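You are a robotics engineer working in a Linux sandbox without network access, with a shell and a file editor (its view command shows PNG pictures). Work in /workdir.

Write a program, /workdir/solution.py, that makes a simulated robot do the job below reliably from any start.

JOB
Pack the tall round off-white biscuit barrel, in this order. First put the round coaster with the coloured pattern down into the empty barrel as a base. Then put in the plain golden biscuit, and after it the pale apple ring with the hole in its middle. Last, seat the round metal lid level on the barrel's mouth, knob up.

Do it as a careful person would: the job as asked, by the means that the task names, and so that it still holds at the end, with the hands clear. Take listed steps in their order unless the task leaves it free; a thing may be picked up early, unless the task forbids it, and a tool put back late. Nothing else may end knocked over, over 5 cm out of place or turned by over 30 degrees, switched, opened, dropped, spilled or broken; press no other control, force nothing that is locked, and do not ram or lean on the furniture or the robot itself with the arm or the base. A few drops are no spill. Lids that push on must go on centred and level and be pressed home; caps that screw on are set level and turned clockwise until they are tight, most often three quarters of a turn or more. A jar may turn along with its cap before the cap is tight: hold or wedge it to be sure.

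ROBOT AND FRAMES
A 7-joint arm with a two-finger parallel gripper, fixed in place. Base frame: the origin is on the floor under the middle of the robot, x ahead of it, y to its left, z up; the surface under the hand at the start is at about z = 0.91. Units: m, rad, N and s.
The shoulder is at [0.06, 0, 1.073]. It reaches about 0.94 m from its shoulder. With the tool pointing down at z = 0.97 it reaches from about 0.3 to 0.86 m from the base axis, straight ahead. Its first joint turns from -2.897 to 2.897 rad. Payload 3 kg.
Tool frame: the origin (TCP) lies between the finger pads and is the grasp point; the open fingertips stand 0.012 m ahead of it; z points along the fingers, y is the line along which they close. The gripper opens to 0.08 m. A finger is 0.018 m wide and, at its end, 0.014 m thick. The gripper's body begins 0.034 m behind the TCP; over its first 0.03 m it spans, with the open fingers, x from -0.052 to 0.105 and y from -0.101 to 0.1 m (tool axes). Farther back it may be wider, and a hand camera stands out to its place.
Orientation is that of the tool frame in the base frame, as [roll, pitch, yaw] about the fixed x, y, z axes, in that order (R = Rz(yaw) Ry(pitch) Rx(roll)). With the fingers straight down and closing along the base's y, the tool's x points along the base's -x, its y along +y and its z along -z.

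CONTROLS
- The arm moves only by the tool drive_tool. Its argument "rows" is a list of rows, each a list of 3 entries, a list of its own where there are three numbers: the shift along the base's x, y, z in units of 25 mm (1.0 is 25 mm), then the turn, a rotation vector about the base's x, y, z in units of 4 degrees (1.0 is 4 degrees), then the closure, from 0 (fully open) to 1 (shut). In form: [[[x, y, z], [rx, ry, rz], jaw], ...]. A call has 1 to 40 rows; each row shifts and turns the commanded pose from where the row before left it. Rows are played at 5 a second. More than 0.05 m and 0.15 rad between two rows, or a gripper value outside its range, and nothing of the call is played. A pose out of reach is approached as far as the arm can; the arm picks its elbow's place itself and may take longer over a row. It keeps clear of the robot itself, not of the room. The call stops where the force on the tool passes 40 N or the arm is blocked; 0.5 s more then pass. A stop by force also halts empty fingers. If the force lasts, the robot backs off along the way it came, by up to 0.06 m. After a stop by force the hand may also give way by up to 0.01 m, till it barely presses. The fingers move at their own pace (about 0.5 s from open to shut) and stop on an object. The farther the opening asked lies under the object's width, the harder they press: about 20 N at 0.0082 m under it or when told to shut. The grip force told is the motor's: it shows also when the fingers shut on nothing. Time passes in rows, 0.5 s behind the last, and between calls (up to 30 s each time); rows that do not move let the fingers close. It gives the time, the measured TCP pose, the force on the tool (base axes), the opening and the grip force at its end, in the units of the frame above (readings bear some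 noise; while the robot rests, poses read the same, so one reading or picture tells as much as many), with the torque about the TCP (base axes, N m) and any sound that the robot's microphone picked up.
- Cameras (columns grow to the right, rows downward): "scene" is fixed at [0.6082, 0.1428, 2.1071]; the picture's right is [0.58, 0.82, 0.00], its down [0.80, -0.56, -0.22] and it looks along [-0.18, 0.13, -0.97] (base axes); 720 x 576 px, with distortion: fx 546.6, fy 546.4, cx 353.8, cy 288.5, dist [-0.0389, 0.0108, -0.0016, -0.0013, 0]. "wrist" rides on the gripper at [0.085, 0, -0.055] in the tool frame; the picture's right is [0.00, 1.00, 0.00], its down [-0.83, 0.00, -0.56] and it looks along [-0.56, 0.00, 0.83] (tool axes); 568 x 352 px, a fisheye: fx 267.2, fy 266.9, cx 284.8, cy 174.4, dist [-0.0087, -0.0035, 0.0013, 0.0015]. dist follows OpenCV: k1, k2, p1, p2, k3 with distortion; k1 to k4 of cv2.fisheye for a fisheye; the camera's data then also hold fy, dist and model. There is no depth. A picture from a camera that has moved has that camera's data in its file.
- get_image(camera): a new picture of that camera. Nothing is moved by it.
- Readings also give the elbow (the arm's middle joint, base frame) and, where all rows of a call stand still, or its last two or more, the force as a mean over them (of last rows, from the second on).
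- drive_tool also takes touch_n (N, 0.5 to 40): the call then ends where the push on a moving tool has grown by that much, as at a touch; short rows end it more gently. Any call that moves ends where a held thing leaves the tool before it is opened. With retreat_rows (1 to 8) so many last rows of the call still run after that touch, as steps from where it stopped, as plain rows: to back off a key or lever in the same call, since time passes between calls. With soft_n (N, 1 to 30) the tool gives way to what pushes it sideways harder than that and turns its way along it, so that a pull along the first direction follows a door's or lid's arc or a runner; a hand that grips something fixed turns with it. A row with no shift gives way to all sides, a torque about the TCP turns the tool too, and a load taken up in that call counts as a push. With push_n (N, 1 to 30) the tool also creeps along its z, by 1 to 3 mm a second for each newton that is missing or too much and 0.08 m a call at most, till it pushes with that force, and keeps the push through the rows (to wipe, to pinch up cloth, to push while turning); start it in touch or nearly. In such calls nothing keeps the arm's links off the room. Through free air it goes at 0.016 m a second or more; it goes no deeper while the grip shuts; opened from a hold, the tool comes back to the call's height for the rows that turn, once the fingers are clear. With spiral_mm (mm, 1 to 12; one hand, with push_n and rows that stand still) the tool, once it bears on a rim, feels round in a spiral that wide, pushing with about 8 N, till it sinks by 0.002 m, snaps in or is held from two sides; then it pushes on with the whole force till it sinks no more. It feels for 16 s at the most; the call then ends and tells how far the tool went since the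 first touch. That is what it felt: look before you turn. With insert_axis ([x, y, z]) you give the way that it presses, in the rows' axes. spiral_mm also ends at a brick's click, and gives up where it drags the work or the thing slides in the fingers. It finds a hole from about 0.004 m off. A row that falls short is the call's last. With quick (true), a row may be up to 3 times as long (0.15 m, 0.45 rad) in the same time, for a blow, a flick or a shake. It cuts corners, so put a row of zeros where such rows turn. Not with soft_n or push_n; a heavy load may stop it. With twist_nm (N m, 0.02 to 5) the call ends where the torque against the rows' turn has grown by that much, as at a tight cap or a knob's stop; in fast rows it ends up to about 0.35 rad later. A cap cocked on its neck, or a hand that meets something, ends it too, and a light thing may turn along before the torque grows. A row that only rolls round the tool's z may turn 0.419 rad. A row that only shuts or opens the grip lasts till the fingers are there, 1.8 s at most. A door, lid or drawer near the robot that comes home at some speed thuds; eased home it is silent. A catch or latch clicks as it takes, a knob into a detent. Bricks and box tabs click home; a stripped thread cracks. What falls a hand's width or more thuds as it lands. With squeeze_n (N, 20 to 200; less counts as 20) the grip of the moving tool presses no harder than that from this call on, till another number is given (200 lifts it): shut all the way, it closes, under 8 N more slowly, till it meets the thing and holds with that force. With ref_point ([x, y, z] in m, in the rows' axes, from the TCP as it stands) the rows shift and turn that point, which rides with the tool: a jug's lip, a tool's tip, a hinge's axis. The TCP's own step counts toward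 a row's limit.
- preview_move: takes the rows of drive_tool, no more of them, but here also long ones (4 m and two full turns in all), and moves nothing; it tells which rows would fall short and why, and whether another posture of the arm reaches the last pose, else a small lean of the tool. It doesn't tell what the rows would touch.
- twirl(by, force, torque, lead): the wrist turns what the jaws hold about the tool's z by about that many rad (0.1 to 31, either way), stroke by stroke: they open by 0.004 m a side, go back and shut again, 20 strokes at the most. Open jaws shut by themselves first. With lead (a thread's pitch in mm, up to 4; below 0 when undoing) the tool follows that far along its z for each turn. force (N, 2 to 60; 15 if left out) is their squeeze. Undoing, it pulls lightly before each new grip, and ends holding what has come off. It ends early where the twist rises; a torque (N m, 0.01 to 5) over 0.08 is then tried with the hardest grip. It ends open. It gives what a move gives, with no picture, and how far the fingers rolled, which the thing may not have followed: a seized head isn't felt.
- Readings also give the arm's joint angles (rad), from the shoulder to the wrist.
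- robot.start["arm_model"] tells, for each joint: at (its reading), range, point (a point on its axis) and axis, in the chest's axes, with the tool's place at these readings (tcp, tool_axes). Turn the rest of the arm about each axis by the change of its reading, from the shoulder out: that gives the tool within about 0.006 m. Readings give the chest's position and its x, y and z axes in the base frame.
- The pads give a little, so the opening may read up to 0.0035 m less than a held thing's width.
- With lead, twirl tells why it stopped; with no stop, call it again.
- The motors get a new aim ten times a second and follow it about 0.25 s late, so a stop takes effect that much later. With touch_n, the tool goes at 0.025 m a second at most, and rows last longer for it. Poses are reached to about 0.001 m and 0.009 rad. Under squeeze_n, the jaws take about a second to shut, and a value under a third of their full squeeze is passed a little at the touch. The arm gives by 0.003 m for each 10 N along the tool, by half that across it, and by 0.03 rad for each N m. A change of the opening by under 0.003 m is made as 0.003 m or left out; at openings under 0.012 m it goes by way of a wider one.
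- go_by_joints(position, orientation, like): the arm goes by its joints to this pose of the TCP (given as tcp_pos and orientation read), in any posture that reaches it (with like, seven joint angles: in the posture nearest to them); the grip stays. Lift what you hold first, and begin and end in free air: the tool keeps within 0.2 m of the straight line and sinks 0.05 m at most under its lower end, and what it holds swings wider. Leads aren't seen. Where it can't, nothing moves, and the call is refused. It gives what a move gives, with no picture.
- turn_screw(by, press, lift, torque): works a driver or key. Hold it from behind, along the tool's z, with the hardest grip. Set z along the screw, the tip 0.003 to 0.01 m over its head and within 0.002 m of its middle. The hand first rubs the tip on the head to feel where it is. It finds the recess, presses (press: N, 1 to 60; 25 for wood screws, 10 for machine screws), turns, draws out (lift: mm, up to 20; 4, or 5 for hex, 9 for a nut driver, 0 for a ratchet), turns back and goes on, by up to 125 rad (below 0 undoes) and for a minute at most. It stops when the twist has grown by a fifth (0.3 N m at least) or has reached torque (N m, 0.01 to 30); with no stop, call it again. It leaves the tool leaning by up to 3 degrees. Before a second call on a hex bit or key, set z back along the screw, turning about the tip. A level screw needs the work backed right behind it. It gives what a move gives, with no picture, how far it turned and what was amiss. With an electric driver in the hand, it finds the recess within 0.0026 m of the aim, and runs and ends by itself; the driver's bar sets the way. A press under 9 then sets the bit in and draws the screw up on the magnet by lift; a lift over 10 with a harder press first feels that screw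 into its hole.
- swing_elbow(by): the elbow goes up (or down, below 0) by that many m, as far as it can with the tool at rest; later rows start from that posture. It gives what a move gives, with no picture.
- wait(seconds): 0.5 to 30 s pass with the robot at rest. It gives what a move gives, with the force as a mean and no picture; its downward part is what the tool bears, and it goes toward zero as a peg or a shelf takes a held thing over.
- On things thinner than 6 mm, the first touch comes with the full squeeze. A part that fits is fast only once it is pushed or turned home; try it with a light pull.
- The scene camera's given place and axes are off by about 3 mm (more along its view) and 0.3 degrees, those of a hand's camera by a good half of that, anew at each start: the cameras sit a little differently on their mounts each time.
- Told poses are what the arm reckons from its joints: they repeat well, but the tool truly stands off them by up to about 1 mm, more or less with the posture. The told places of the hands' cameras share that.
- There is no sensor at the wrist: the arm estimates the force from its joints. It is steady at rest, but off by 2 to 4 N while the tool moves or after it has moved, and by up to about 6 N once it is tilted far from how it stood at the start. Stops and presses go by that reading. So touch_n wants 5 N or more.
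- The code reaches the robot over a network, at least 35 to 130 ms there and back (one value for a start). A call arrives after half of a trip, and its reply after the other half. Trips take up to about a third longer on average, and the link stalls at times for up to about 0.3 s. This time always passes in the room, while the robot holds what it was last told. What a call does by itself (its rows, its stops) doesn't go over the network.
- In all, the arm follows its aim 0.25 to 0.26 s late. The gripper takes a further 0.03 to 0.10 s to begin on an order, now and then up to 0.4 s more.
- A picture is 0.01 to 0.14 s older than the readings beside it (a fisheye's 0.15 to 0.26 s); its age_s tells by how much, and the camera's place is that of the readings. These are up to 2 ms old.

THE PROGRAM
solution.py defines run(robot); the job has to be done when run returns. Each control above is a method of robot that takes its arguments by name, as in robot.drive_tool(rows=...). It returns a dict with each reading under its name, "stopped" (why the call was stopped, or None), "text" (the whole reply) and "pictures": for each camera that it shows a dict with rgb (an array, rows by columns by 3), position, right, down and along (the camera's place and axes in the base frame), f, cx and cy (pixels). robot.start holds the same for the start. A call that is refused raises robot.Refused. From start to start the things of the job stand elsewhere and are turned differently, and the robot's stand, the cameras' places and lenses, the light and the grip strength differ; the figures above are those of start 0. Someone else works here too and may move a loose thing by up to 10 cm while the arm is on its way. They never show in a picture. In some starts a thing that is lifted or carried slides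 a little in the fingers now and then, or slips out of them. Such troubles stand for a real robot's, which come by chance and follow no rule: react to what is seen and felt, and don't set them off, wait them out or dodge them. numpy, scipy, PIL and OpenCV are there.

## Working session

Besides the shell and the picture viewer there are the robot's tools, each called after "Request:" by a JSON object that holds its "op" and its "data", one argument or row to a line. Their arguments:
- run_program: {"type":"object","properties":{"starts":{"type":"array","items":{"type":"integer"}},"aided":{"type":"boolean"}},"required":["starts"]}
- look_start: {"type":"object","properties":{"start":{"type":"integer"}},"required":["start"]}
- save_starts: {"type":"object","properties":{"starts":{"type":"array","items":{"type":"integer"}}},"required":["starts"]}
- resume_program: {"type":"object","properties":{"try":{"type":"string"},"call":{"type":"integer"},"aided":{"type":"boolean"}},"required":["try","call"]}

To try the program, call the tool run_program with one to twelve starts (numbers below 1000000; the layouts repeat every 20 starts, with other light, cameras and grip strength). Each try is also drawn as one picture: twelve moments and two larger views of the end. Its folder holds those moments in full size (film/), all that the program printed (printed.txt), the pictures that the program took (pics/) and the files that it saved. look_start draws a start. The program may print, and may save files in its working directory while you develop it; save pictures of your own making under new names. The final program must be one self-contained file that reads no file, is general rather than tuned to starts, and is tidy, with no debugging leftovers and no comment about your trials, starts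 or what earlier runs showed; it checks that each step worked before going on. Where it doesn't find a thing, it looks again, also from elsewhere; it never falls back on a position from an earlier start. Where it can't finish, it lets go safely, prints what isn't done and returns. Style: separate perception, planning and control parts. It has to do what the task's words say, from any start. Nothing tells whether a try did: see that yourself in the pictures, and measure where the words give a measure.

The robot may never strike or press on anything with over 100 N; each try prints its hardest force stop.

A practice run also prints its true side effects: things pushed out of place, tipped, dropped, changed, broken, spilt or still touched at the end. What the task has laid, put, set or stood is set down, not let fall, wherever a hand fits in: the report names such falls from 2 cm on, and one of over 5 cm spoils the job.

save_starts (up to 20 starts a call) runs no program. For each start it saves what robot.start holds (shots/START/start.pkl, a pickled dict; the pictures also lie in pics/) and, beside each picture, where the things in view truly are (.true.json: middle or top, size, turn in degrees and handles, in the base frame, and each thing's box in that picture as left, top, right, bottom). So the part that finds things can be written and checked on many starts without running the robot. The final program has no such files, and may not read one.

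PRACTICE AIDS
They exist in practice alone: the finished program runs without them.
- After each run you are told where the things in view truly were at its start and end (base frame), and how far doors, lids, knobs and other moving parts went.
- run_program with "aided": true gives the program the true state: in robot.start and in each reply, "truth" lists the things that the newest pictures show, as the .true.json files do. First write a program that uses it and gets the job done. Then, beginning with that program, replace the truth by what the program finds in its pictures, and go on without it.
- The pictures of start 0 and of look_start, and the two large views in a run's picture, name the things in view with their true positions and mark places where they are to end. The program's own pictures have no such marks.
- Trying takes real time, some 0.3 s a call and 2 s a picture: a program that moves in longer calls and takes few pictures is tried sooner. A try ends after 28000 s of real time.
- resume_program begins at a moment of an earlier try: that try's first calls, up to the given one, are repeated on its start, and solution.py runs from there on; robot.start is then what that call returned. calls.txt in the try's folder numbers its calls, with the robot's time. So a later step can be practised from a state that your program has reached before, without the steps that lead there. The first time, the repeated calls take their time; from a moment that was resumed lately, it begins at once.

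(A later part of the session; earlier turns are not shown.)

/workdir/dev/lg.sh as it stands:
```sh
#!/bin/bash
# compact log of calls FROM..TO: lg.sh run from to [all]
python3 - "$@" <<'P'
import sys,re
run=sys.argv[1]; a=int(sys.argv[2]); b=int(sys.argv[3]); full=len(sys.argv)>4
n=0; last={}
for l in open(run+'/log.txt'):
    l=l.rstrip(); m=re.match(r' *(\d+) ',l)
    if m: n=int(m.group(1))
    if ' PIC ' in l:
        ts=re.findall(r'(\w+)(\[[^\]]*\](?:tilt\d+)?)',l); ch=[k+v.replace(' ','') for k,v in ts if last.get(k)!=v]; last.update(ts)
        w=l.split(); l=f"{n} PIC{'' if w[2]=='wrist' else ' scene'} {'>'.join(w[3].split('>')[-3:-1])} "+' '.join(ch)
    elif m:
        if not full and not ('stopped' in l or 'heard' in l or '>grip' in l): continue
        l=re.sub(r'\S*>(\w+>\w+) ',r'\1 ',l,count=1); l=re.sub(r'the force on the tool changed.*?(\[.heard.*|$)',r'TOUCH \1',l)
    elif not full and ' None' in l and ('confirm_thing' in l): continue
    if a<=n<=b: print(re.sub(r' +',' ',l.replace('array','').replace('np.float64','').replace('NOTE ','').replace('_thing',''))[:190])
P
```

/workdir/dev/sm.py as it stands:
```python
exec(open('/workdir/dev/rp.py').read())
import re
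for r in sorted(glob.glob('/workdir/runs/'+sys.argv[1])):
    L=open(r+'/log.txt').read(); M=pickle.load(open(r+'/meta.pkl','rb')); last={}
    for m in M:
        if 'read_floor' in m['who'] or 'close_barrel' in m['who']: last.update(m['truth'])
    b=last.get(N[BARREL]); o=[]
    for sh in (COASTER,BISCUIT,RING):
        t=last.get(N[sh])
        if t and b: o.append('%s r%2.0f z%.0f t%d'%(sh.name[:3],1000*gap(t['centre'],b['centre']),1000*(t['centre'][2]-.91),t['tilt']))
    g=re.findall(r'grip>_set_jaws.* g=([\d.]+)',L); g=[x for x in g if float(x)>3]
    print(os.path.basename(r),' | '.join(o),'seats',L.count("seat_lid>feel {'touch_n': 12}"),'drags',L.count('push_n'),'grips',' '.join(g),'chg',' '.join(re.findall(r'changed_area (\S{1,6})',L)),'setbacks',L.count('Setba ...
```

Request:
{"op": "run_program", "data": {
  "starts": [117,101,102,103,105,106,109,110,111,113,115,118],
  "aided": true
}}

```text
start 117: the program ran to its end; ended at 135 s after 73 calls; force stops 0; side effects: none; picture: runs/037_start117/film.png
truly, at the start (base frame, m): coaster middle [0.331, 0.679, 0.913], turned -125.0 degrees; biscuit barrel middle [0.45, 0.555, 1.0], turned -115.0 degrees; biscuit middle [0.244, 0.75, 0.914], turned -66.0 degrees; apple ring middle [0.596, 0.371, 0.914], turned -57.0 degrees; biscuit barrel lid middle [0.715, 0.288, 0.934], turned -38.0 degrees
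truly, at the end (base frame, m): coaster middle [0.424, 0.707, 0.913], turned -126.0 degrees; biscuit barrel middle [0.444, 0.562, 1.0], turned -118.0 degrees; biscuit middle [0.244, 0.75, 0.914], turned -66.0 degrees; apple ring middle [0.596, 0.371, 0.914], turned -57.0 degrees; biscuit barrel lid middle [0.715, 0.288, 0.934], turned -38.0 degrees; bowl middle [0.148, 0.856, 0.958], turned 45.0 degrees
truly, parts that move: kettle lid turns from 0 (shut) to 82 (open) degrees: -0 at the start, -0 to -0 on the way, -0 at the end
Setback: the coaster is no longer where it was.
Setback: the hand met something on its way down.
Setback: the hand met something on its way down.
Setback: the hand met something on its way down.
Setback: the hand met something on its way down.
Setback: the hand met something on its way down.
Setback: the hand met something on its way down.
Setback: the hand met something on its way down.
Not done: put the coaster into the barrel; put in the biscuit; put in the apple ring; seat the lid.

start 101: the program ran to its end; ended at 226 s after 144 calls; force stops 0; side effects: none; picture: runs/037_start101/film.png
truly, at the start (base frame, m): coaster middle [0.601, 0.208, 0.913], turned 140.0 degrees; biscuit barrel middle [0.686, 0.016, 1.0], turned 7.0 degrees; biscuit middle [0.519, 0.358, 0.914], turned 14.0 degrees; apple ring middle [0.526, -0.29, 0.914], turned -136.0 degrees; biscuit barrel lid middle [0.618, -0.466, 0.934], turned -41.0 degrees
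truly, at the end (base frame, m): biscuit barrel middle [0.606, 0.046, 1.0], turned 7.0 degrees; biscuit barrel lid middle [0.605, 0.046, 1.106], turned 20.0 degrees
truly, parts that move: kettle lid turns from 0 (shut) to 82 (open) degrees: -0 at the start, -0 to -0 on the way, -0 at the end; kettle switch turns from 0 (shut) to 14 (open) degrees: 0 at the start, 0 to 0 on the way, 0 at the end; corner cupboard door turns from 0 (shut) to 82 (open) degrees: 0 at the start, 0 to 0 on the way, 0 at the end; top alcove drawer slides from 0 (shut) to 400 (open) mm: 0 at the start, 0 to 0 on the way, 0 at the end; toaster lever slides from 0 (shut) to 70 (open) mm: -0 at the start, -0 to -0 on the way, -0 at the end; middle alcove drawer slides from 0 (shut) to 400 (open) mm: 0 at the start, 0 to 0 on the way, 0 at the end
Setback: the apple ring slipped out of the fingers.
The barrel is packed and closed.

start 102: the program ran to its end; ended at 221 s after 133 calls; force stops 0; side effects: none; picture: runs/037_start102/film.png
truly, at the start (base frame, m): coaster middle [0.267, 0.5, 0.913], turned 137.0 degrees; biscuit barrel middle [0.455, 0.37, 1.0], turned -48.0 degrees; biscuit middle [0.199, 0.59, 0.914], turned -45.0 degrees; apple ring middle [0.515, 0.218, 0.914], turned 45.0 degrees; biscuit barrel lid middle [0.71, 0.129, 0.934], turned -46.0 degrees
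truly, at the end (base frame, m): biscuit barrel middle [0.455, 0.37, 1.0], turned -50.0 degrees; biscuit barrel lid middle [0.455, 0.37, 1.106], turned -17.0 degrees
truly, parts that move: kettle lid turns from 0 (shut) to 82 (open) degrees: -0 at the start, -0 to -0 on the way, -0 at the end; corner cupboard door turns from 0 (shut) to 82 (open) degrees: 0 at the start, 0 to 0 on the way, 0 at the end; top alcove drawer slides from 0 (shut) to 400 (open) mm: 0 at the start, 0 to 0 on the way, 0 at the end; kettle switch turns from 0 (shut) to 14 (open) degrees: 0 at the start, 0 to 0 on the way, 0 at the end; middle alcove drawer slides from 0 (shut) to 400 (open) mm: 0 at the start, 0 to 0 on the way, 0 at the end; toaster lever slides from 0 (shut) to 70 (open) mm: -0 at the start, -0 to -0 on the way, -0 at the end
The barrel is packed and closed.

start 103: the program ran to its end; ended at 235 s after 149 calls; force stops 0; side effects: none; picture: runs/037_start103/film.png
truly, at the start (base frame, m): coaster middle [0.303, 0.54, 0.913], turned -138.0 degrees; biscuit barrel middle [0.468, 0.482, 1.0], turned -21.0 degrees; biscuit middle [0.198, 0.653, 0.914], turned 26.0 degrees; apple ring middle [0.643, 0.342, 0.914], turned 163.0 degrees; biscuit barrel lid middle [0.702, 0.158, 0.934], turned -108.0 degrees
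truly, at the end (base frame, m): biscuit barrel middle [0.469, 0.481, 1.0], turned -21.0 degrees; biscuit barrel lid middle [0.468, 0.481, 1.106], turned -72.0 degrees
truly, parts that move: kettle lid turns from 0 (shut) to 82 (open) degrees: -0 at the start, -0 to -0 on the way, -0 at the end; corner cupboard door turns from 0 (shut) to 82 (open) degrees: 0 at the start, 0 to 0 on the way, 0 at the end; kettle switch turns from 0 (shut) to 14 (open) degrees: 0 at the start, 0 to 0 on the way, 0 at the end; top alcove drawer slides from 0 (shut) to 400 (open) mm: 0 at the start, 0 to 0 on the way, 0 at the end; toaster lever slides from 0 (shut) to 70 (open) mm: -0 at the start, -0 to -0 on the way, -0 at the end
Setback: the lid is no longer where it was.
The barrel is packed and closed.

start 105: the program ran to its end; ended at 326 s after 206 calls; force stops 0; side effects: none; picture: runs/037_start105/film.png
truly, at the start (base frame, m): coaster middle [0.301, 0.557, 0.913], turned 148.0 degrees; biscuit barrel middle [0.501, 0.49, 1.0], turned -84.0 degrees; biscuit middle [0.238, 0.65, 0.914], turned -46.0 degrees; apple ring middle [0.528, 0.283, 0.914], turned -90.0 degrees; biscuit barrel lid middle [0.772, 0.154, 0.934], turned -155.0 degrees
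truly, at the end (base frame, m): biscuit barrel middle [0.501, 0.49, 1.0], turned -84.0 degrees; biscuit barrel lid middle [0.502, 0.49, 1.106], turned -126.0 degrees
truly, parts that move: kettle lid turns from 0 (shut) to 82 (open) degrees: -0 at the start, -0 to -0 on the way, -0 at the end; kettle switch turns from 0 (shut) to 14 (open) degrees: 0 at the start, 0 to 0 on the way, 0 at the end; corner cupboard door turns from 0 (shut) to 82 (open) degrees: 0 at the start, 0 to 0 on the way, 0 at the end; top alcove drawer slides from 0 (shut) to 400 (open) mm: 0 at the start, 0 to 0 on the way, 0 at the end; toaster lever slides from 0 (shut) to 70 (open) mm: -0 at the start, -0 to -0 on the way, -0 at the end; middle alcove drawer slides from 0 (shut) to 400 (open) mm: 0 at the start, 0 to 0 on the way, 0 at the end
Setback: the biscuit slipped out of the fingers.
Setback: the biscuit slipped out of the fingers.
Setback: the biscuit slipped out of the fingers.
Setback: the lid slipped out of the fingers.
The barrel is packed and closed.

start 106: the program ran to its end; ended at 224 s after 130 calls; force stops 0; side effects: none; picture: runs/037_start106/film.png
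truly, at the start (base frame, m): coaster middle [0.34, 0.537, 0.913], turned 45.0 degrees; biscuit barrel middle [0.544, 0.446, 1.0], turned 9.0 degrees; biscuit middle [0.282, 0.638, 0.914], turned 101.0 degrees; apple ring middle [0.617, 0.274, 0.914], turned 66.0 degrees; biscuit barrel lid middle [0.821, 0.114, 0.934], turned 173.0 degrees
truly, at the end (base frame, m): biscuit barrel middle [0.544, 0.446, 1.0], turned 9.0 degrees; biscuit barrel lid middle [0.544, 0.446, 1.106], turned -155.0 degrees
truly, parts that move: kettle lid turns from 0 (shut) to 82 (open) degrees: -0 at the start, -0 to -0 on the way, -0 at the end; kettle switch turns from 0 (shut) to 14 (open) degrees: 0 at the start, 0 to 0 on the way, 0 at the end; corner cupboard door turns from 0 (shut) to 82 (open) degrees: 0 at the start, 0 to 0 on the way, 0 at the end; top alcove drawer slides from 0 (shut) to 400 (open) mm: 0 at the start, 0 to 0 on the way, 0 at the end; toaster lever slides from 0 (shut) to 70 (open) mm: -0 at the start, -0 to -0 on the way, -0 at the end; middle alcove drawer slides from 0 (shut) to 400 (open) mm: 0 at the start, 0 to 0 on the way, 0 at the end
The barrel is packed and closed.

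start 109: the program ran to its end; ended at 242 s after 142 calls; force stops 0; side effects: none; picture: runs/037_start109/film.png
truly, at the start (base frame, m): coaster middle [0.257, 0.598, 0.913], turned -63.0 degrees; biscuit barrel middle [0.44, 0.54, 1.0], turned -130.0 degrees; biscuit middle [0.11, 0.637, 0.914], turned 143.0 degrees; apple ring middle [0.559, 0.414, 0.914], turned -18.0 degrees; biscuit barrel lid middle [0.629, 0.203, 0.934], turned 162.0 degrees
truly, at the end (base frame, m): biscuit barrel middle [0.44, 0.54, 1.0], turned -130.0 degrees; biscuit barrel lid middle [0.44, 0.54, 1.106], turned -66.0 degrees
truly, parts that move: kettle lid turns from 0 (shut) to 82 (open) degrees: -0 at the start, -0 to -0 on the way, -0 at the end; kettle switch turns from 0 (shut) to 14 (open) degrees: 0 at the start, 0 to 0 on the way, 0 at the end; corner cupboard door turns from 0 (shut) to 82 (open) degrees: 0 at the start, 0 to 0 on the way, 0 at the end; top alcove drawer slides from 0 (shut) to 400 (open) mm: 0 at the start, 0 to 0 on the way, 0 at the end; toaster lever slides from 0 (shut) to 70 (open) mm: -0 at the start, -0 to -0 on the way, -0 at the end; middle alcove drawer slides from 0 (shut) to 400 (open) mm: 0 at the start, 0 to 0 on the way, 0 at the end
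Setback: the biscuit is no longer where it was.
The barrel is packed and closed.

start 110: the program ran to its end; ended at 244 s after 144 calls; force stops 0; side effects: none; picture: runs/037_start110/film.png
truly, at the start (base frame, m): coaster middle [0.333, 0.443, 0.913], turned 59.0 degrees; biscuit barrel middle [0.492, 0.515, 1.0], turned -118.0 degrees; biscuit middle [0.161, 0.564, 0.914], turned 139.0 degrees; apple ring middle [0.459, 0.278, 0.914], turned -2.0 degrees; biscuit barrel lid middle [0.638, 0.191, 0.934], turned -116.0 degrees
truly, at the end (base frame, m): biscuit barrel middle [0.492, 0.515, 1.0], turned -118.0 degrees; biscuit barrel lid middle [0.493, 0.514, 1.106], turned -86.0 degrees
truly, parts that move: kettle lid turns from 0 (shut) to 82 (open) degrees: -0 at the start, -0 to -0 on the way, -0 at the end; kettle switch turns from 0 (shut) to 14 (open) degrees: 0 at the start, 0 to 0 on the way, 0 at the end; top alcove drawer slides from 0 (shut) to 400 (open) mm: 0 at the start, 0 to 0 on the way, 0 at the end; corner cupboard door turns from 0 (shut) to 82 (open) degrees: 0 at the start, 0 to 0 on the way, 0 at the end; middle alcove drawer slides from 0 (shut) to 400 (open) mm: 0 at the start, 0 to 0 on the way, 0 at the end; toaster lever slides from 0 (shut) to 70 (open) mm: -0 at the start, -0 to -0 on the way, -0 at the end
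The barrel is packed and closed.

start 111: the program ran to its end; ended at 315 s after 187 calls; force stops 0; side effects: none; picture: runs/037_start111/film.png
truly, at the start (base frame, m): coaster middle [0.34, 0.537, 0.913], turned 45.0 degrees; biscuit barrel middle [0.48, 0.431, 1.0], turned -159.0 degrees; biscuit middle [0.229, 0.602, 0.914], turned -71.0 degrees; apple ring middle [0.72, 0.318, 0.914], turned 58.0 degrees; biscuit barrel lid middle [0.835, 0.102, 0.934], turned -32.0 degrees
truly, at the end (base frame, m): biscuit barrel middle [0.533, 0.393, 1.0], turned -160.0 degrees; biscuit barrel lid middle [0.532, 0.393, 1.106], turned 7.0 degrees
truly, parts that move: kettle lid turns from 0 (shut) to 82 (open) degrees: -0 at the start, -0 to -0 on the way, -0 at the end; corner cupboard door turns from 0 (shut) to 82 (open) degrees: 0 at the start, 0 to 0 on the way, 0 at the end; top alcove drawer slides from 0 (shut) to 400 (open) mm: 0 at the start, 0 to 0 on the way, 0 at the end; kettle switch turns from 0 (shut) to 14 (open) degrees: 0 at the start, 0 to 0 on the way, 0 at the end; toaster lever slides from 0 (shut) to 70 (open) mm: -0 at the start, -0 to -0 on the way, -0 at the end; middle alcove drawer slides from 0 (shut) to 400 (open) mm: 0 at the start, 0 to 0 on the way, 0 at the end
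Setback: the lid does not sink into the barrel's mouth.
The barrel is packed and closed.

start 113: the program ran to its end; ended at 212 s after 135 calls; force stops 0; side effects: none; picture: runs/037_start113/film.png
truly, at the start (base frame, m): coaster middle [0.595, 0.228, 0.913], turned 10.0 degrees; biscuit barrel middle [0.716, 0.048, 1.0], turned -135.0 degrees; biscuit middle [0.579, 0.374, 0.914], turned -4.0 degrees; apple ring middle [0.734, -0.139, 0.914], turned 106.0 degrees; biscuit barrel lid middle [0.681, -0.294, 0.934], turned -170.0 degrees
truly, at the end (base frame, m): biscuit barrel middle [0.716, 0.048, 1.0], turned -135.0 degrees; biscuit barrel lid middle [0.715, 0.047, 1.106], turned -144.0 degrees
truly, parts that move: kettle lid turns from 0 (shut) to 82 (open) degrees: -0 at the start, -0 to -0 on the way, -0 at the end; kettle switch turns from 0 (shut) to 14 (open) degrees: 0 at the start, 0 to 0 on the way, 0 at the end; corner cupboard door turns from 0 (shut) to 82 (open) degrees: 0 at the start, 0 to 0 on the way, 0 at the end; toaster lever slides from 0 (shut) to 70 (open) mm: -0 at the start, -0 to -0 on the way, -0 at the end; top alcove drawer slides from 0 (shut) to 400 (open) mm: 0 at the start, 0 to 0 on the way, 0 at the end; middle alcove drawer slides from 0 (shut) to 400 (open) mm: 0 at the start, 0 to 0 on the way, 0 at the end
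The barrel is packed and closed.

start 115: the program ran to its end; ended at 214 s after 130 calls; force stops 0; side effects: none; picture: runs/037_start115/film.png
truly, at the start (base frame, m): coaster middle [0.291, 0.654, 0.913], turned -133.0 degrees; biscuit barrel middle [0.465, 0.498, 1.0], turned 135.0 degrees; biscuit middle [0.184, 0.707, 0.914], turned 161.0 degrees; apple ring middle [0.58, 0.355, 0.914], turned 33.0 degrees; biscuit barrel lid middle [0.673, 0.22, 0.934], turned 152.0 degrees
truly, at the end (base frame, m): biscuit barrel middle [0.465, 0.498, 1.0], turned 135.0 degrees; biscuit barrel lid middle [0.465, 0.498, 1.106], turned -179.0 degrees
truly, parts that move: kettle lid turns from 0 (shut) to 82 (open) degrees: -0 at the start, -0 to -0 on the way, -0 at the end; kettle switch turns from 0 (shut) to 14 (open) degrees: 0 at the start, 0 to 0 on the way, 0 at the end; corner cupboard door turns from 0 (shut) to 82 (open) degrees: 0 at the start, 0 to 0 on the way, 0 at the end; top alcove drawer slides from 0 (shut) to 400 (open) mm: 0 at the start, 0 to 0 on the way, 0 at the end; toaster lever slides from 0 (shut) to 70 (open) mm: -0 at the start, -0 to -0 on the way, -0 at the end; middle alcove drawer slides from 0 (shut) to 400 (open) mm: 0 at the start, 0 to 0 on the way, 0 at the end
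The barrel is packed and closed.

start 118: the program ran to its end; ended at 218 s after 135 calls; force stops 0; side effects: none; picture: runs/037_start118/film.png
truly, at the start (base frame, m): coaster middle [0.218, 0.561, 0.913], turned -145.0 degrees; biscuit barrel middle [0.402, 0.511, 1.0], turned -117.0 degrees; biscuit middle [0.169, 0.66, 0.914], turned -38.0 degrees; apple ring middle [0.557, 0.432, 0.914], turned -166.0 degrees; biscuit barrel lid middle [0.651, 0.181, 0.934], turned 44.0 degrees
truly, at the end (base frame, m): biscuit barrel middle [0.403, 0.51, 1.0], turned -116.0 degrees; biscuit barrel lid middle [0.402, 0.51, 1.106], turned -20.0 degrees
truly, parts that move: kettle lid turns from 0 (shut) to 82 (open) degrees: -0 at the start, -0 to -0 on the way, -0 at the end; corner cupboard door turns from 0 (shut) to 82 (open) degrees: 0 at the start, 0 to 0 on the way, 0 at the end; kettle switch turns from 0 (shut) to 14 (open) degrees: 0 at the start, 0 to 0 on the way, 0 at the end; top alcove drawer slides from 0 (shut) to 400 (open) mm: 0 at the start, 0 to 0 on the way, 0 at the end; toaster lever slides from 0 (shut) to 70 (open) mm: -0 at the start, -0 to -0 on the way, -0 at the end; middle alcove drawer slides from 0 (shut) to 400 (open) mm: 0 at the start, 0 to 0 on the way, 0 at the end
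The barrel is packed and closed.
```

```bash
cd /workdir && sed -i "s/L.count(\"seat_lid>feel {'touch_n': 6}\")/L.count(\"seat_lid>feel {'touch_n': 12}\")/; s/>grip>_set_jaws/grip>_set_jaws/" dev/sm.py && python3 dev/sm.py '037*' | cut -c1-200
```

```text
037_start101 coa r23 z7 t0 | bis r 2 z14 t0 | app r 1 z22 t0 seats 2 drags 1 grips 45.3 12.9 8.9 45.4 chg 0.0045 0.0038 0.0043 setbacks 1
037_start102 coa r23 z7 t0 | bis r 1 z14 t0 | app r 3 z22 t0 seats 2 drags 1 grips 28.2 8.1 8.7 28.0 chg 0.0051 0.0038 0.0040 setbacks 0
037_start103 coa r23 z7 t0 | bis r 3 z14 t0 | app r 1 z22 t0 seats 2 drags 1 grips 24.7 4.3 5.6 24.7 chg 0.0048 0.0039 0.0044 setbacks 1
037_start105 coa r23 z7 t0 | bis r 4 z14 t0 | app r 1 z22 t0 seats 1 drags 1 grips 22.6 4.5 4.5 5.2 9.0 22.8 22.8 chg 0.0049 0.0043 0.0043 setbacks 4
037_start106 coa r21 z7 t0 | bis r 1 z14 t0 | app r 0 z22 t0 seats 1 drags 1 grips 43.2 12.2 17.8 42.9 chg 0.0047 0.0037 0.0043 setbacks 0
037_start109 coa r23 z7 t0 | bis r 1 z14 t0 | app r 2 z22 t0 seats 1 drags 1 grips 27.8 6.0 9.8 28.3 chg 0.0044 0.0039 0.0042 setbacks 1
037_start110 coa r23 z7 t0 | bis r 0 z14 t0 | app r 2 z22 t0 seats 1 drags 1 grips 37.0 7.6 8.2 37.2 chg 0.0051 0.0038 0.0041 setbacks 0
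037_start111 coa r22 z7 t0 | bis r 1 z14 t0 | app r 2 z22 t0 seats 7 drags 1 grips 26.1 4.7 8.4 26.0 25.7 chg 0.0049 0.0039 0.0045 setbacks 1
037_start113 coa r23 z7 t0 | bis r 1 z14 t0 | app r 1 z22 t0 seats 2 drags 1 grips 38.8 10.5 14.6 38.9 chg 0.0044 0.0038 0.0041 setbacks 0
037_start115 coa r23 z7 t0 | bis r 3 z14 t0 | app r 1 z22 t0 seats 1 drags 1 grips 26.3 7.0 8.0 25.8 chg 0.0045 0.0040 0.0042 setbacks 0
037_start117 coa r172 z3 t0 | bis r284 z4 t0 | app r235 z4 t0 seats 0 drags 0 grips  chg  setbacks 8
037_start118 coa r22 z7 t0 | bis r 1 z14 t0 | app r 1 z22 t0 seats 2 drags 1 grips 41.3 8.6 10.7 41.2 chg 0.0042 0.0039 0.0044 setbacks 0
```

```bash
cd /workdir && bash dev/lg.sh runs/037_start117 1 75 | grep -v "confirm [la]\|confirm bis\|find [la]" | cut -c1-200 | head -60; echo; bash dev/lg.sh runs/037_start105 55 100 all | grep -i "grip\|jaws\|lift\|slip\|left the\|plan_grip\|g=[1-9]" | cut -c1-190; echo; bash dev/lg.sh runs/037_start111 100 150 | grep -v "confirm [ca]\|confirm bis\|find [ca]" | cut -c1-200
```

```text
1 PIC scene _run_code>take_stock coaster[0.331,0.679,0.913] barrel[0.45,0.555,1.0] biscuit[0.244,0.75,0.914] ring[0.596,0.371,0.914] lid[0.715,0.288,0.934]
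 fit_edge Edge(angle=(0.7830820559215165), distance=0.5745416145842116)
 find barrel [0.4499 0.5523 0.91 ]
 find coaster [0.329 0.6751 0.91 ]
 find biscuit [0.2423 0.747 0.91 ]
3 PIC read_floor>centre_over_barrel 
 confirm barrel [0.449 0.5559 0.91 ]
6 PIC locate>overlook 
 find barrel None
 find coaster [0.3304 0.6808 0.91 ]
 fit_edge Edge(angle=(0.7822395370161424), distance=0.5803557624589876)
 plan_perch (Pose(point=([0.3417, 0.692 , 0.928 ]), heading=(-0.6332157375020147), lean=([ 0., -0., 0.])), ([-0.0857, -0.0852, 0. ]))
12 PIC hover_over>recheck coaster[0.424,0.707,0.913]
 PRINT Setback: the coaster is no longer where it was.
16 PIC locate>overlook 
 find barrel None
 find coaster [0.4229 0.7092 0.91 ]
 fit_edge Edge(angle=(0.7831241954961684), distance=0.5805627014612489)
 plan_perch (Pose(point=([0.4342, 0.7205, 0.9288]), heading=(1.5519695482194904), lean=([0.0019, 0.1 , 0. ])), ([-0.1604, -0.1315, 0. ]))
 20 [43] descend>feel {'touch_n': 8} p=[0.4235, 0.6995, 1.0251] F=[1.2, -0.9, 3.1] w=0.0158 g=0.1 stopped in row 13: TOUCH 
 PRINT Setback: the hand met something on its way down.
24 PIC locate>overlook barrel[0.447,0.559,1.0]
 confirm barrel [0.4457 0.5617 0.91 ]
 find coaster [0.422 0.7086 0.91 ]
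 fit_edge Edge(angle=(0.7851398172687857), distance=0.5811374279775907)
 plan_perch (Pose(point=([0.4333, 0.7199, 0.9288]), heading=(1.378044525621642), lean=([0.0192, 0.0981, 0. ])), ([-0.1593, -0.131 , 0. ]))
 28 [57] descend>feel {'touch_n': 8} p=[0.4168, 0.6906, 1.0501] F=[-0.6, -0.5, 3.7] w=0.0158 g=0.1 stopped in row 9: TOUCH 
 PRINT Setback: the hand met something on its way down.
32 PIC locate>overlook barrel[0.446,0.559,1.0]
 confirm barrel [0.4451 0.5613 0.91 ]
 find coaster [0.422 0.7084 0.91 ]
 fit_edge Edge(angle=(0.7893197129003273), distance=0.5811866798887294)
 plan_perch (Pose(point=([0.4333, 0.7198, 0.928 ]), heading=(1.2034828285591233), lean=([0., 0., 0.])), ([-0.1663, -0.1251, 0. ]))
 36 [72] descend>feel {'touch_n': 8} p=[0.4133, 0.6825, 1.0411] F=[1.7, -0.8, 1.0] w=0.0158 g=0.1 stopped in row 10: TOUCH 
 PRINT Setback: the hand met something on its way down.
40 PIC locate>overlook 
 confirm barrel [0.4451 0.5617 0.91 ]
 find coaster [0.4225 0.7092 0.91 ]
 fit_edge Edge(angle=(0.7851758062349921), distance=0.5811353189144073)
 plan_perch (Pose(point=([0.4338, 0.7206, 0.9288]), heading=(1.727014989713934), lean=([-0.0156, 0.0988, 0. ])), ([-0.1599, -0.1315, 0. ]))
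 44 [87] descend>feel {'touch_n': 8} p=[0.4232, 0.6999, 1.0221] F=[1.2, 0.0, 2.9] w=0.0158 g=0.1 stopped in row 13: TOUCH 
 PRINT Setback: the hand met something on its way down.
48 PIC locate>overlook barrel[0.445,0.561,1.0]
 confirm barrel [0.4437 0.5636 0.91 ]
 find coaster [0.4225 0.7106 0.91 ]
 fit_edge Edge(angle=(0.7797058804050236), distance=0.5801101808969858)
 plan_perch (Pose(point=([0.4339, 0.7218, 0.928 ]), heading=(1.9022600637067901), lean=([-0., 0., 0.])), ([-0.1612, -0.1313, 0. ]))
 52 [101] descend>feel {'touch_n': 8} p=[0.4187, 0.6964, 1.0165] F=[1.0, -1.6, 3.7] w=0.0158 g=0.1 stopped in row 14: TOUCH 
 PRINT Setback: the hand met something on its way down.
56 PIC locate>overlook barrel[0.445,0.562,1.0]
 confirm barrel [0.4441 0.564 0.91 ]
 find coaster [0.4225 0.7096 0.91 ]
 fit_edge Edge(angle=(0.7803315786005164), distance=0.5799278126408386)
 plan_perch (Pose(point=([0.4339, 0.7208, 0.928 ]), heading=(1.2035275672688222), lean=([0., 0., 0.])), ([-0.1608, -0.1311, 0. ]))
 60 [115] descend>feel {'touch_n': 8} p=[0.4152, 0.6841, 1.0405] F=[0.0, -0.5, 2.9] w=0.0158 g=0.1 stopped in row 11: TOUCH 
 PRINT Setback: the hand met something on its way down.
64 PIC locate>overlook barrel[0.444,0.562,1.0]
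 confirm barrel [0.4426 0.5627 0.91 ]
 find coaster [0.4226 0.711 0.91 ]
 fit_edge Edge(angle=(0.7831906052820047), distance=0.5805171788634997)

 55 [96] _set_jaws>_work_jaws {'squeeze_n': 20} p=[0.2368, 0.6523, 0.924] F=[0.3, 0.3, 2.5] w=0.0637 g=0.0
 56 [97] _set_jaws>_work_jaws {'squeeze_n': 20} p=[0.2368, 0.6522, 0.924] F=[0.3, 0.3, 2.5] w=0.0608 g=4.5
 57 [99] move>stroke p=[0.237, 0.6522, 0.9545] F=[-0.2, 0.6, 0.1] w=0.0588 g=0.1 stopped in row 4: the held thing left the tool; the commanded pose is now the measured one
 58 [100] check_load>_work_jaws p=[0.2369, 0.6522, 0.9543] F=[-0.3, 0.7, 0.2] w=0.0588 g=0.1
 59 [101] _set_jaws>_work_jaws p=[0.2369, 0.6522, 0.9543] F=[-0.2, 0.7, 0.2] w=0.0798 g=0.1
 PRINT Setback: the biscuit slipped out of the fingers.
 plan_grip Pose(point=([0.2379, 0.6509, 0.922 ]), heading=(1.5693771846198221), lean=([0., 0., 0.]))
 75 [128] _set_jaws>_work_jaws {'squeeze_n': 20} p=[0.237, 0.6516, 0.9242] F=[0.4, -0.5, 0.8] w=0.064 g=0.0
 76 [129] _set_jaws>_work_jaws {'squeeze_n': 20} p=[0.237, 0.6516, 0.9242] F=[0.5, -0.4, 0.8] w=0.0608 g=4.5
 77 [130] move>stroke p=[0.2369, 0.6515, 0.9542] F=[-0.6, -0.2, -0.7] w=0.059 g=0.1 stopped in row 4: the held thing left the tool; the commanded pose is now the measured one
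 78 [131] check_load>_work_jaws p=[0.237, 0.6515, 0.9538] F=[-0.5, -0.1, -1.1] w=0.059 g=0.1
 79 [132] _set_jaws>_work_jaws p=[0.237, 0.6515, 0.9538] F=[-0.5, -0.2, -1.0] w=0.0798 g=0.1
 PRINT Setback: the biscuit slipped out of the fingers.
 plan_grip Pose(point=([0.2369, 0.6509, 0.922 ]), heading=(1.5707902599466816), lean=([0., 0., 0.]))
 95 [159] _set_jaws>_work_jaws {'squeeze_n': 20} p=[0.237, 0.6513, 0.9238] F=[-0.6, -0.5, 1.8] w=0.0637 g=0.0
 96 [160] _set_jaws>_work_jaws {'squeeze_n': 20} p=[0.2371, 0.6513, 0.9238] F=[-0.5, -0.4, 1.9] w=0.0608 g=5.2
 97 [162] move>stroke p=[0.2365, 0.6515, 0.9545] F=[0.5, -0.7, -0.4] w=0.0608 g=5.1
 98 [164] move>stroke p=[0.2371, 0.6512, 1.1315] F=[0.5, 1.4, 0.7] w=0.0608 g=4.8
 99 [166] move>stroke p=[0.501, 0.4909, 1.1315] F=[-0.6, -0.6, 1.2] w=0.0588 g=0.1 stopped in row 9: the held thing left the tool; the commanded pose is now the measured one ['heard: thud']
100 [167] check_load>_work_jaws p=[0.501, 0.4908, 1.1315] F=[-0.6, -0.4, 0.7] w=0.0588 g=0.1

100 PIC read_floor>centre_over_barrel ring[0.522,0.384,0.932]
 confirm barrel [0.5217 0.3824 0.91 ]
 changed_area 0.004528
103 PIC locate>overlook 
 confirm barrel [0.5211 0.3822 0.91 ]
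 find lid [0.8354 0.103 0.91 ]
 plan_lid [Pose(point=([0.8354, 0.103 , 0.9488]), heading=(0.12271147945003574), lean=([0.0992, 0.0122, 0. ])), Pose(point=([0.5217, 0.3824, 1.1548]), heading=(0.6324709900985546), lean=([0.
105 PIC fetch_lid>centre_over_barrel 
 confirm barrel [0.5223 0.3847 0.91 ]
108 PIC locate>overlook 
 confirm barrel [0.5219 0.382 0.91 ]
 find lid [0.8361 0.1013 0.91 ]
 plan_lid [Pose(point=([0.8361, 0.1013, 0.9488]), heading=(0.12059598642788168), lean=([0.0993, 0.012 , 0. ])), Pose(point=([0.5223, 0.3847, 1.1548]), heading=(0.6348180511915289), lean=([0.
114 PIC hover_over>recheck 
 confirm lid [0.8351 0.1033 0.91 ]
116 [206] touch_down>feel {'touch_n': 5} p=[0.8352, 0.1028, 0.9493] F=[-0.3, -0.2, 3.4] w=0.08 g=0.1 stopped in row 35: TOUCH 
117 PIC touch_down>recheck 
 confirm lid [0.8353 0.1038 0.91 ]
119 [209] _set_jaws>_work_jaws {'squeeze_n': 200} p=[0.8352, 0.1029, 0.9503] F=[-0.5, -0.2, 2.8] w=0.025 g=26.0
120 PIC fetch_lid>recheck lid[0.835,0.103,0.934]
 confirm lid [0.8354 0.1045 0.91 ]
124 PIC seat_lid>gauge_lid lid[0.522,0.385,1.142]
 gauge [0.5211 0.3865 1.1425 0.024 0.0263 1.0011]
126 [220] seat_lid>feel {'touch_n': 6} p=[0.5221, 0.3817, 1.1251] F=[0.2, 1.6, -0.9] w=0.025 g=26.3 stopped in row 11: TOUCH 
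128 PIC seat_lid>gauge_lid coaster[0.505,0.37,0.917] barrel[0.523,0.383,1.0] biscuit[0.522,0.384,0.924] ring[0.522,0.385,0.932] lid[0.523,0.383,1.106]
 gauge [0.5222 0.3844 1.1058 0.0277 0.0309 1.0028]
130 [225] seat_lid>feel {'touch_n': 12} p=[0.524, 0.3834, 1.1221] F=[1.4, 0.9, 1.6] w=0.0251 g=26.2 stopped in row 5: TOUCH 
131 PIC seat_lid>gauge_lid coaster[0.506,0.37,0.917] biscuit[0.523,0.384,0.924] lid[0.524,0.384,1.106]
 gauge [0.5236 0.3852 1.1061 0.0351 0.036 1.003 ]
133 [228] seat_lid>feel {'touch_n': 12} p=[0.5264, 0.3851, 1.1219] F=[0.7, 1.3, 0.2] w=0.025 g=25.9 stopped in row 6: TOUCH 
134 PIC seat_lid>gauge_lid coaster[0.508,0.372,0.917] barrel[0.526,0.385,1.0] biscuit[0.525,0.386,0.924] ring[0.525,0.387,0.932] lid[0.526,0.385,1.106]
 gauge [0.5257 0.3868 1.1058 0.0283 0.0292 1.0028]
136 [231] seat_lid>feel {'touch_n': 12} p=[0.5282, 0.3874, 1.1219] F=[0.5, 0.3, 0.3] w=0.025 g=25.9 stopped in row 6: TOUCH 
137 PIC seat_lid>gauge_lid coaster[0.51,0.374,0.917] barrel[0.527,0.387,1.0] biscuit[0.527,0.389,0.924] ring[0.526,0.39,0.932] lid[0.528,0.388,1.106]
 gauge [0.5277 0.3894 1.106 0.0342 0.0323 1.003 ]
139 [235] seat_lid>feel {'touch_n': 12} p=[0.5299, 0.3894, 1.1219] F=[1.1, 1.3, 1.0] w=0.025 g=25.7 stopped in row 6: TOUCH 
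140 PIC seat_lid>gauge_lid coaster[0.512,0.376,0.917] barrel[0.529,0.389,1.0] biscuit[0.529,0.39,0.924] ring[0.528,0.391,0.932] lid[0.53,0.389,1.106]
 gauge [0.5296 0.3913 1.1061 0.0337 0.0329 1.0027]
142 [238] seat_lid>feel {'touch_n': 12} p=[0.5312, 0.3907, 1.1217] F=[1.0, 1.4, 1.4] w=0.025 g=26.3 stopped in row 6: TOUCH 
143 PIC seat_lid>gauge_lid coaster[0.514,0.377,0.917] barrel[0.531,0.39,1.0] biscuit[0.53,0.392,0.924] ring[0.53,0.393,0.932] lid[0.531,0.391,1.106]
 gauge [0.5306 0.3927 1.1061 0.0336 0.0325 1.0029]
 PRINT Setback: the lid does not sink into the barrel's mouth.
```

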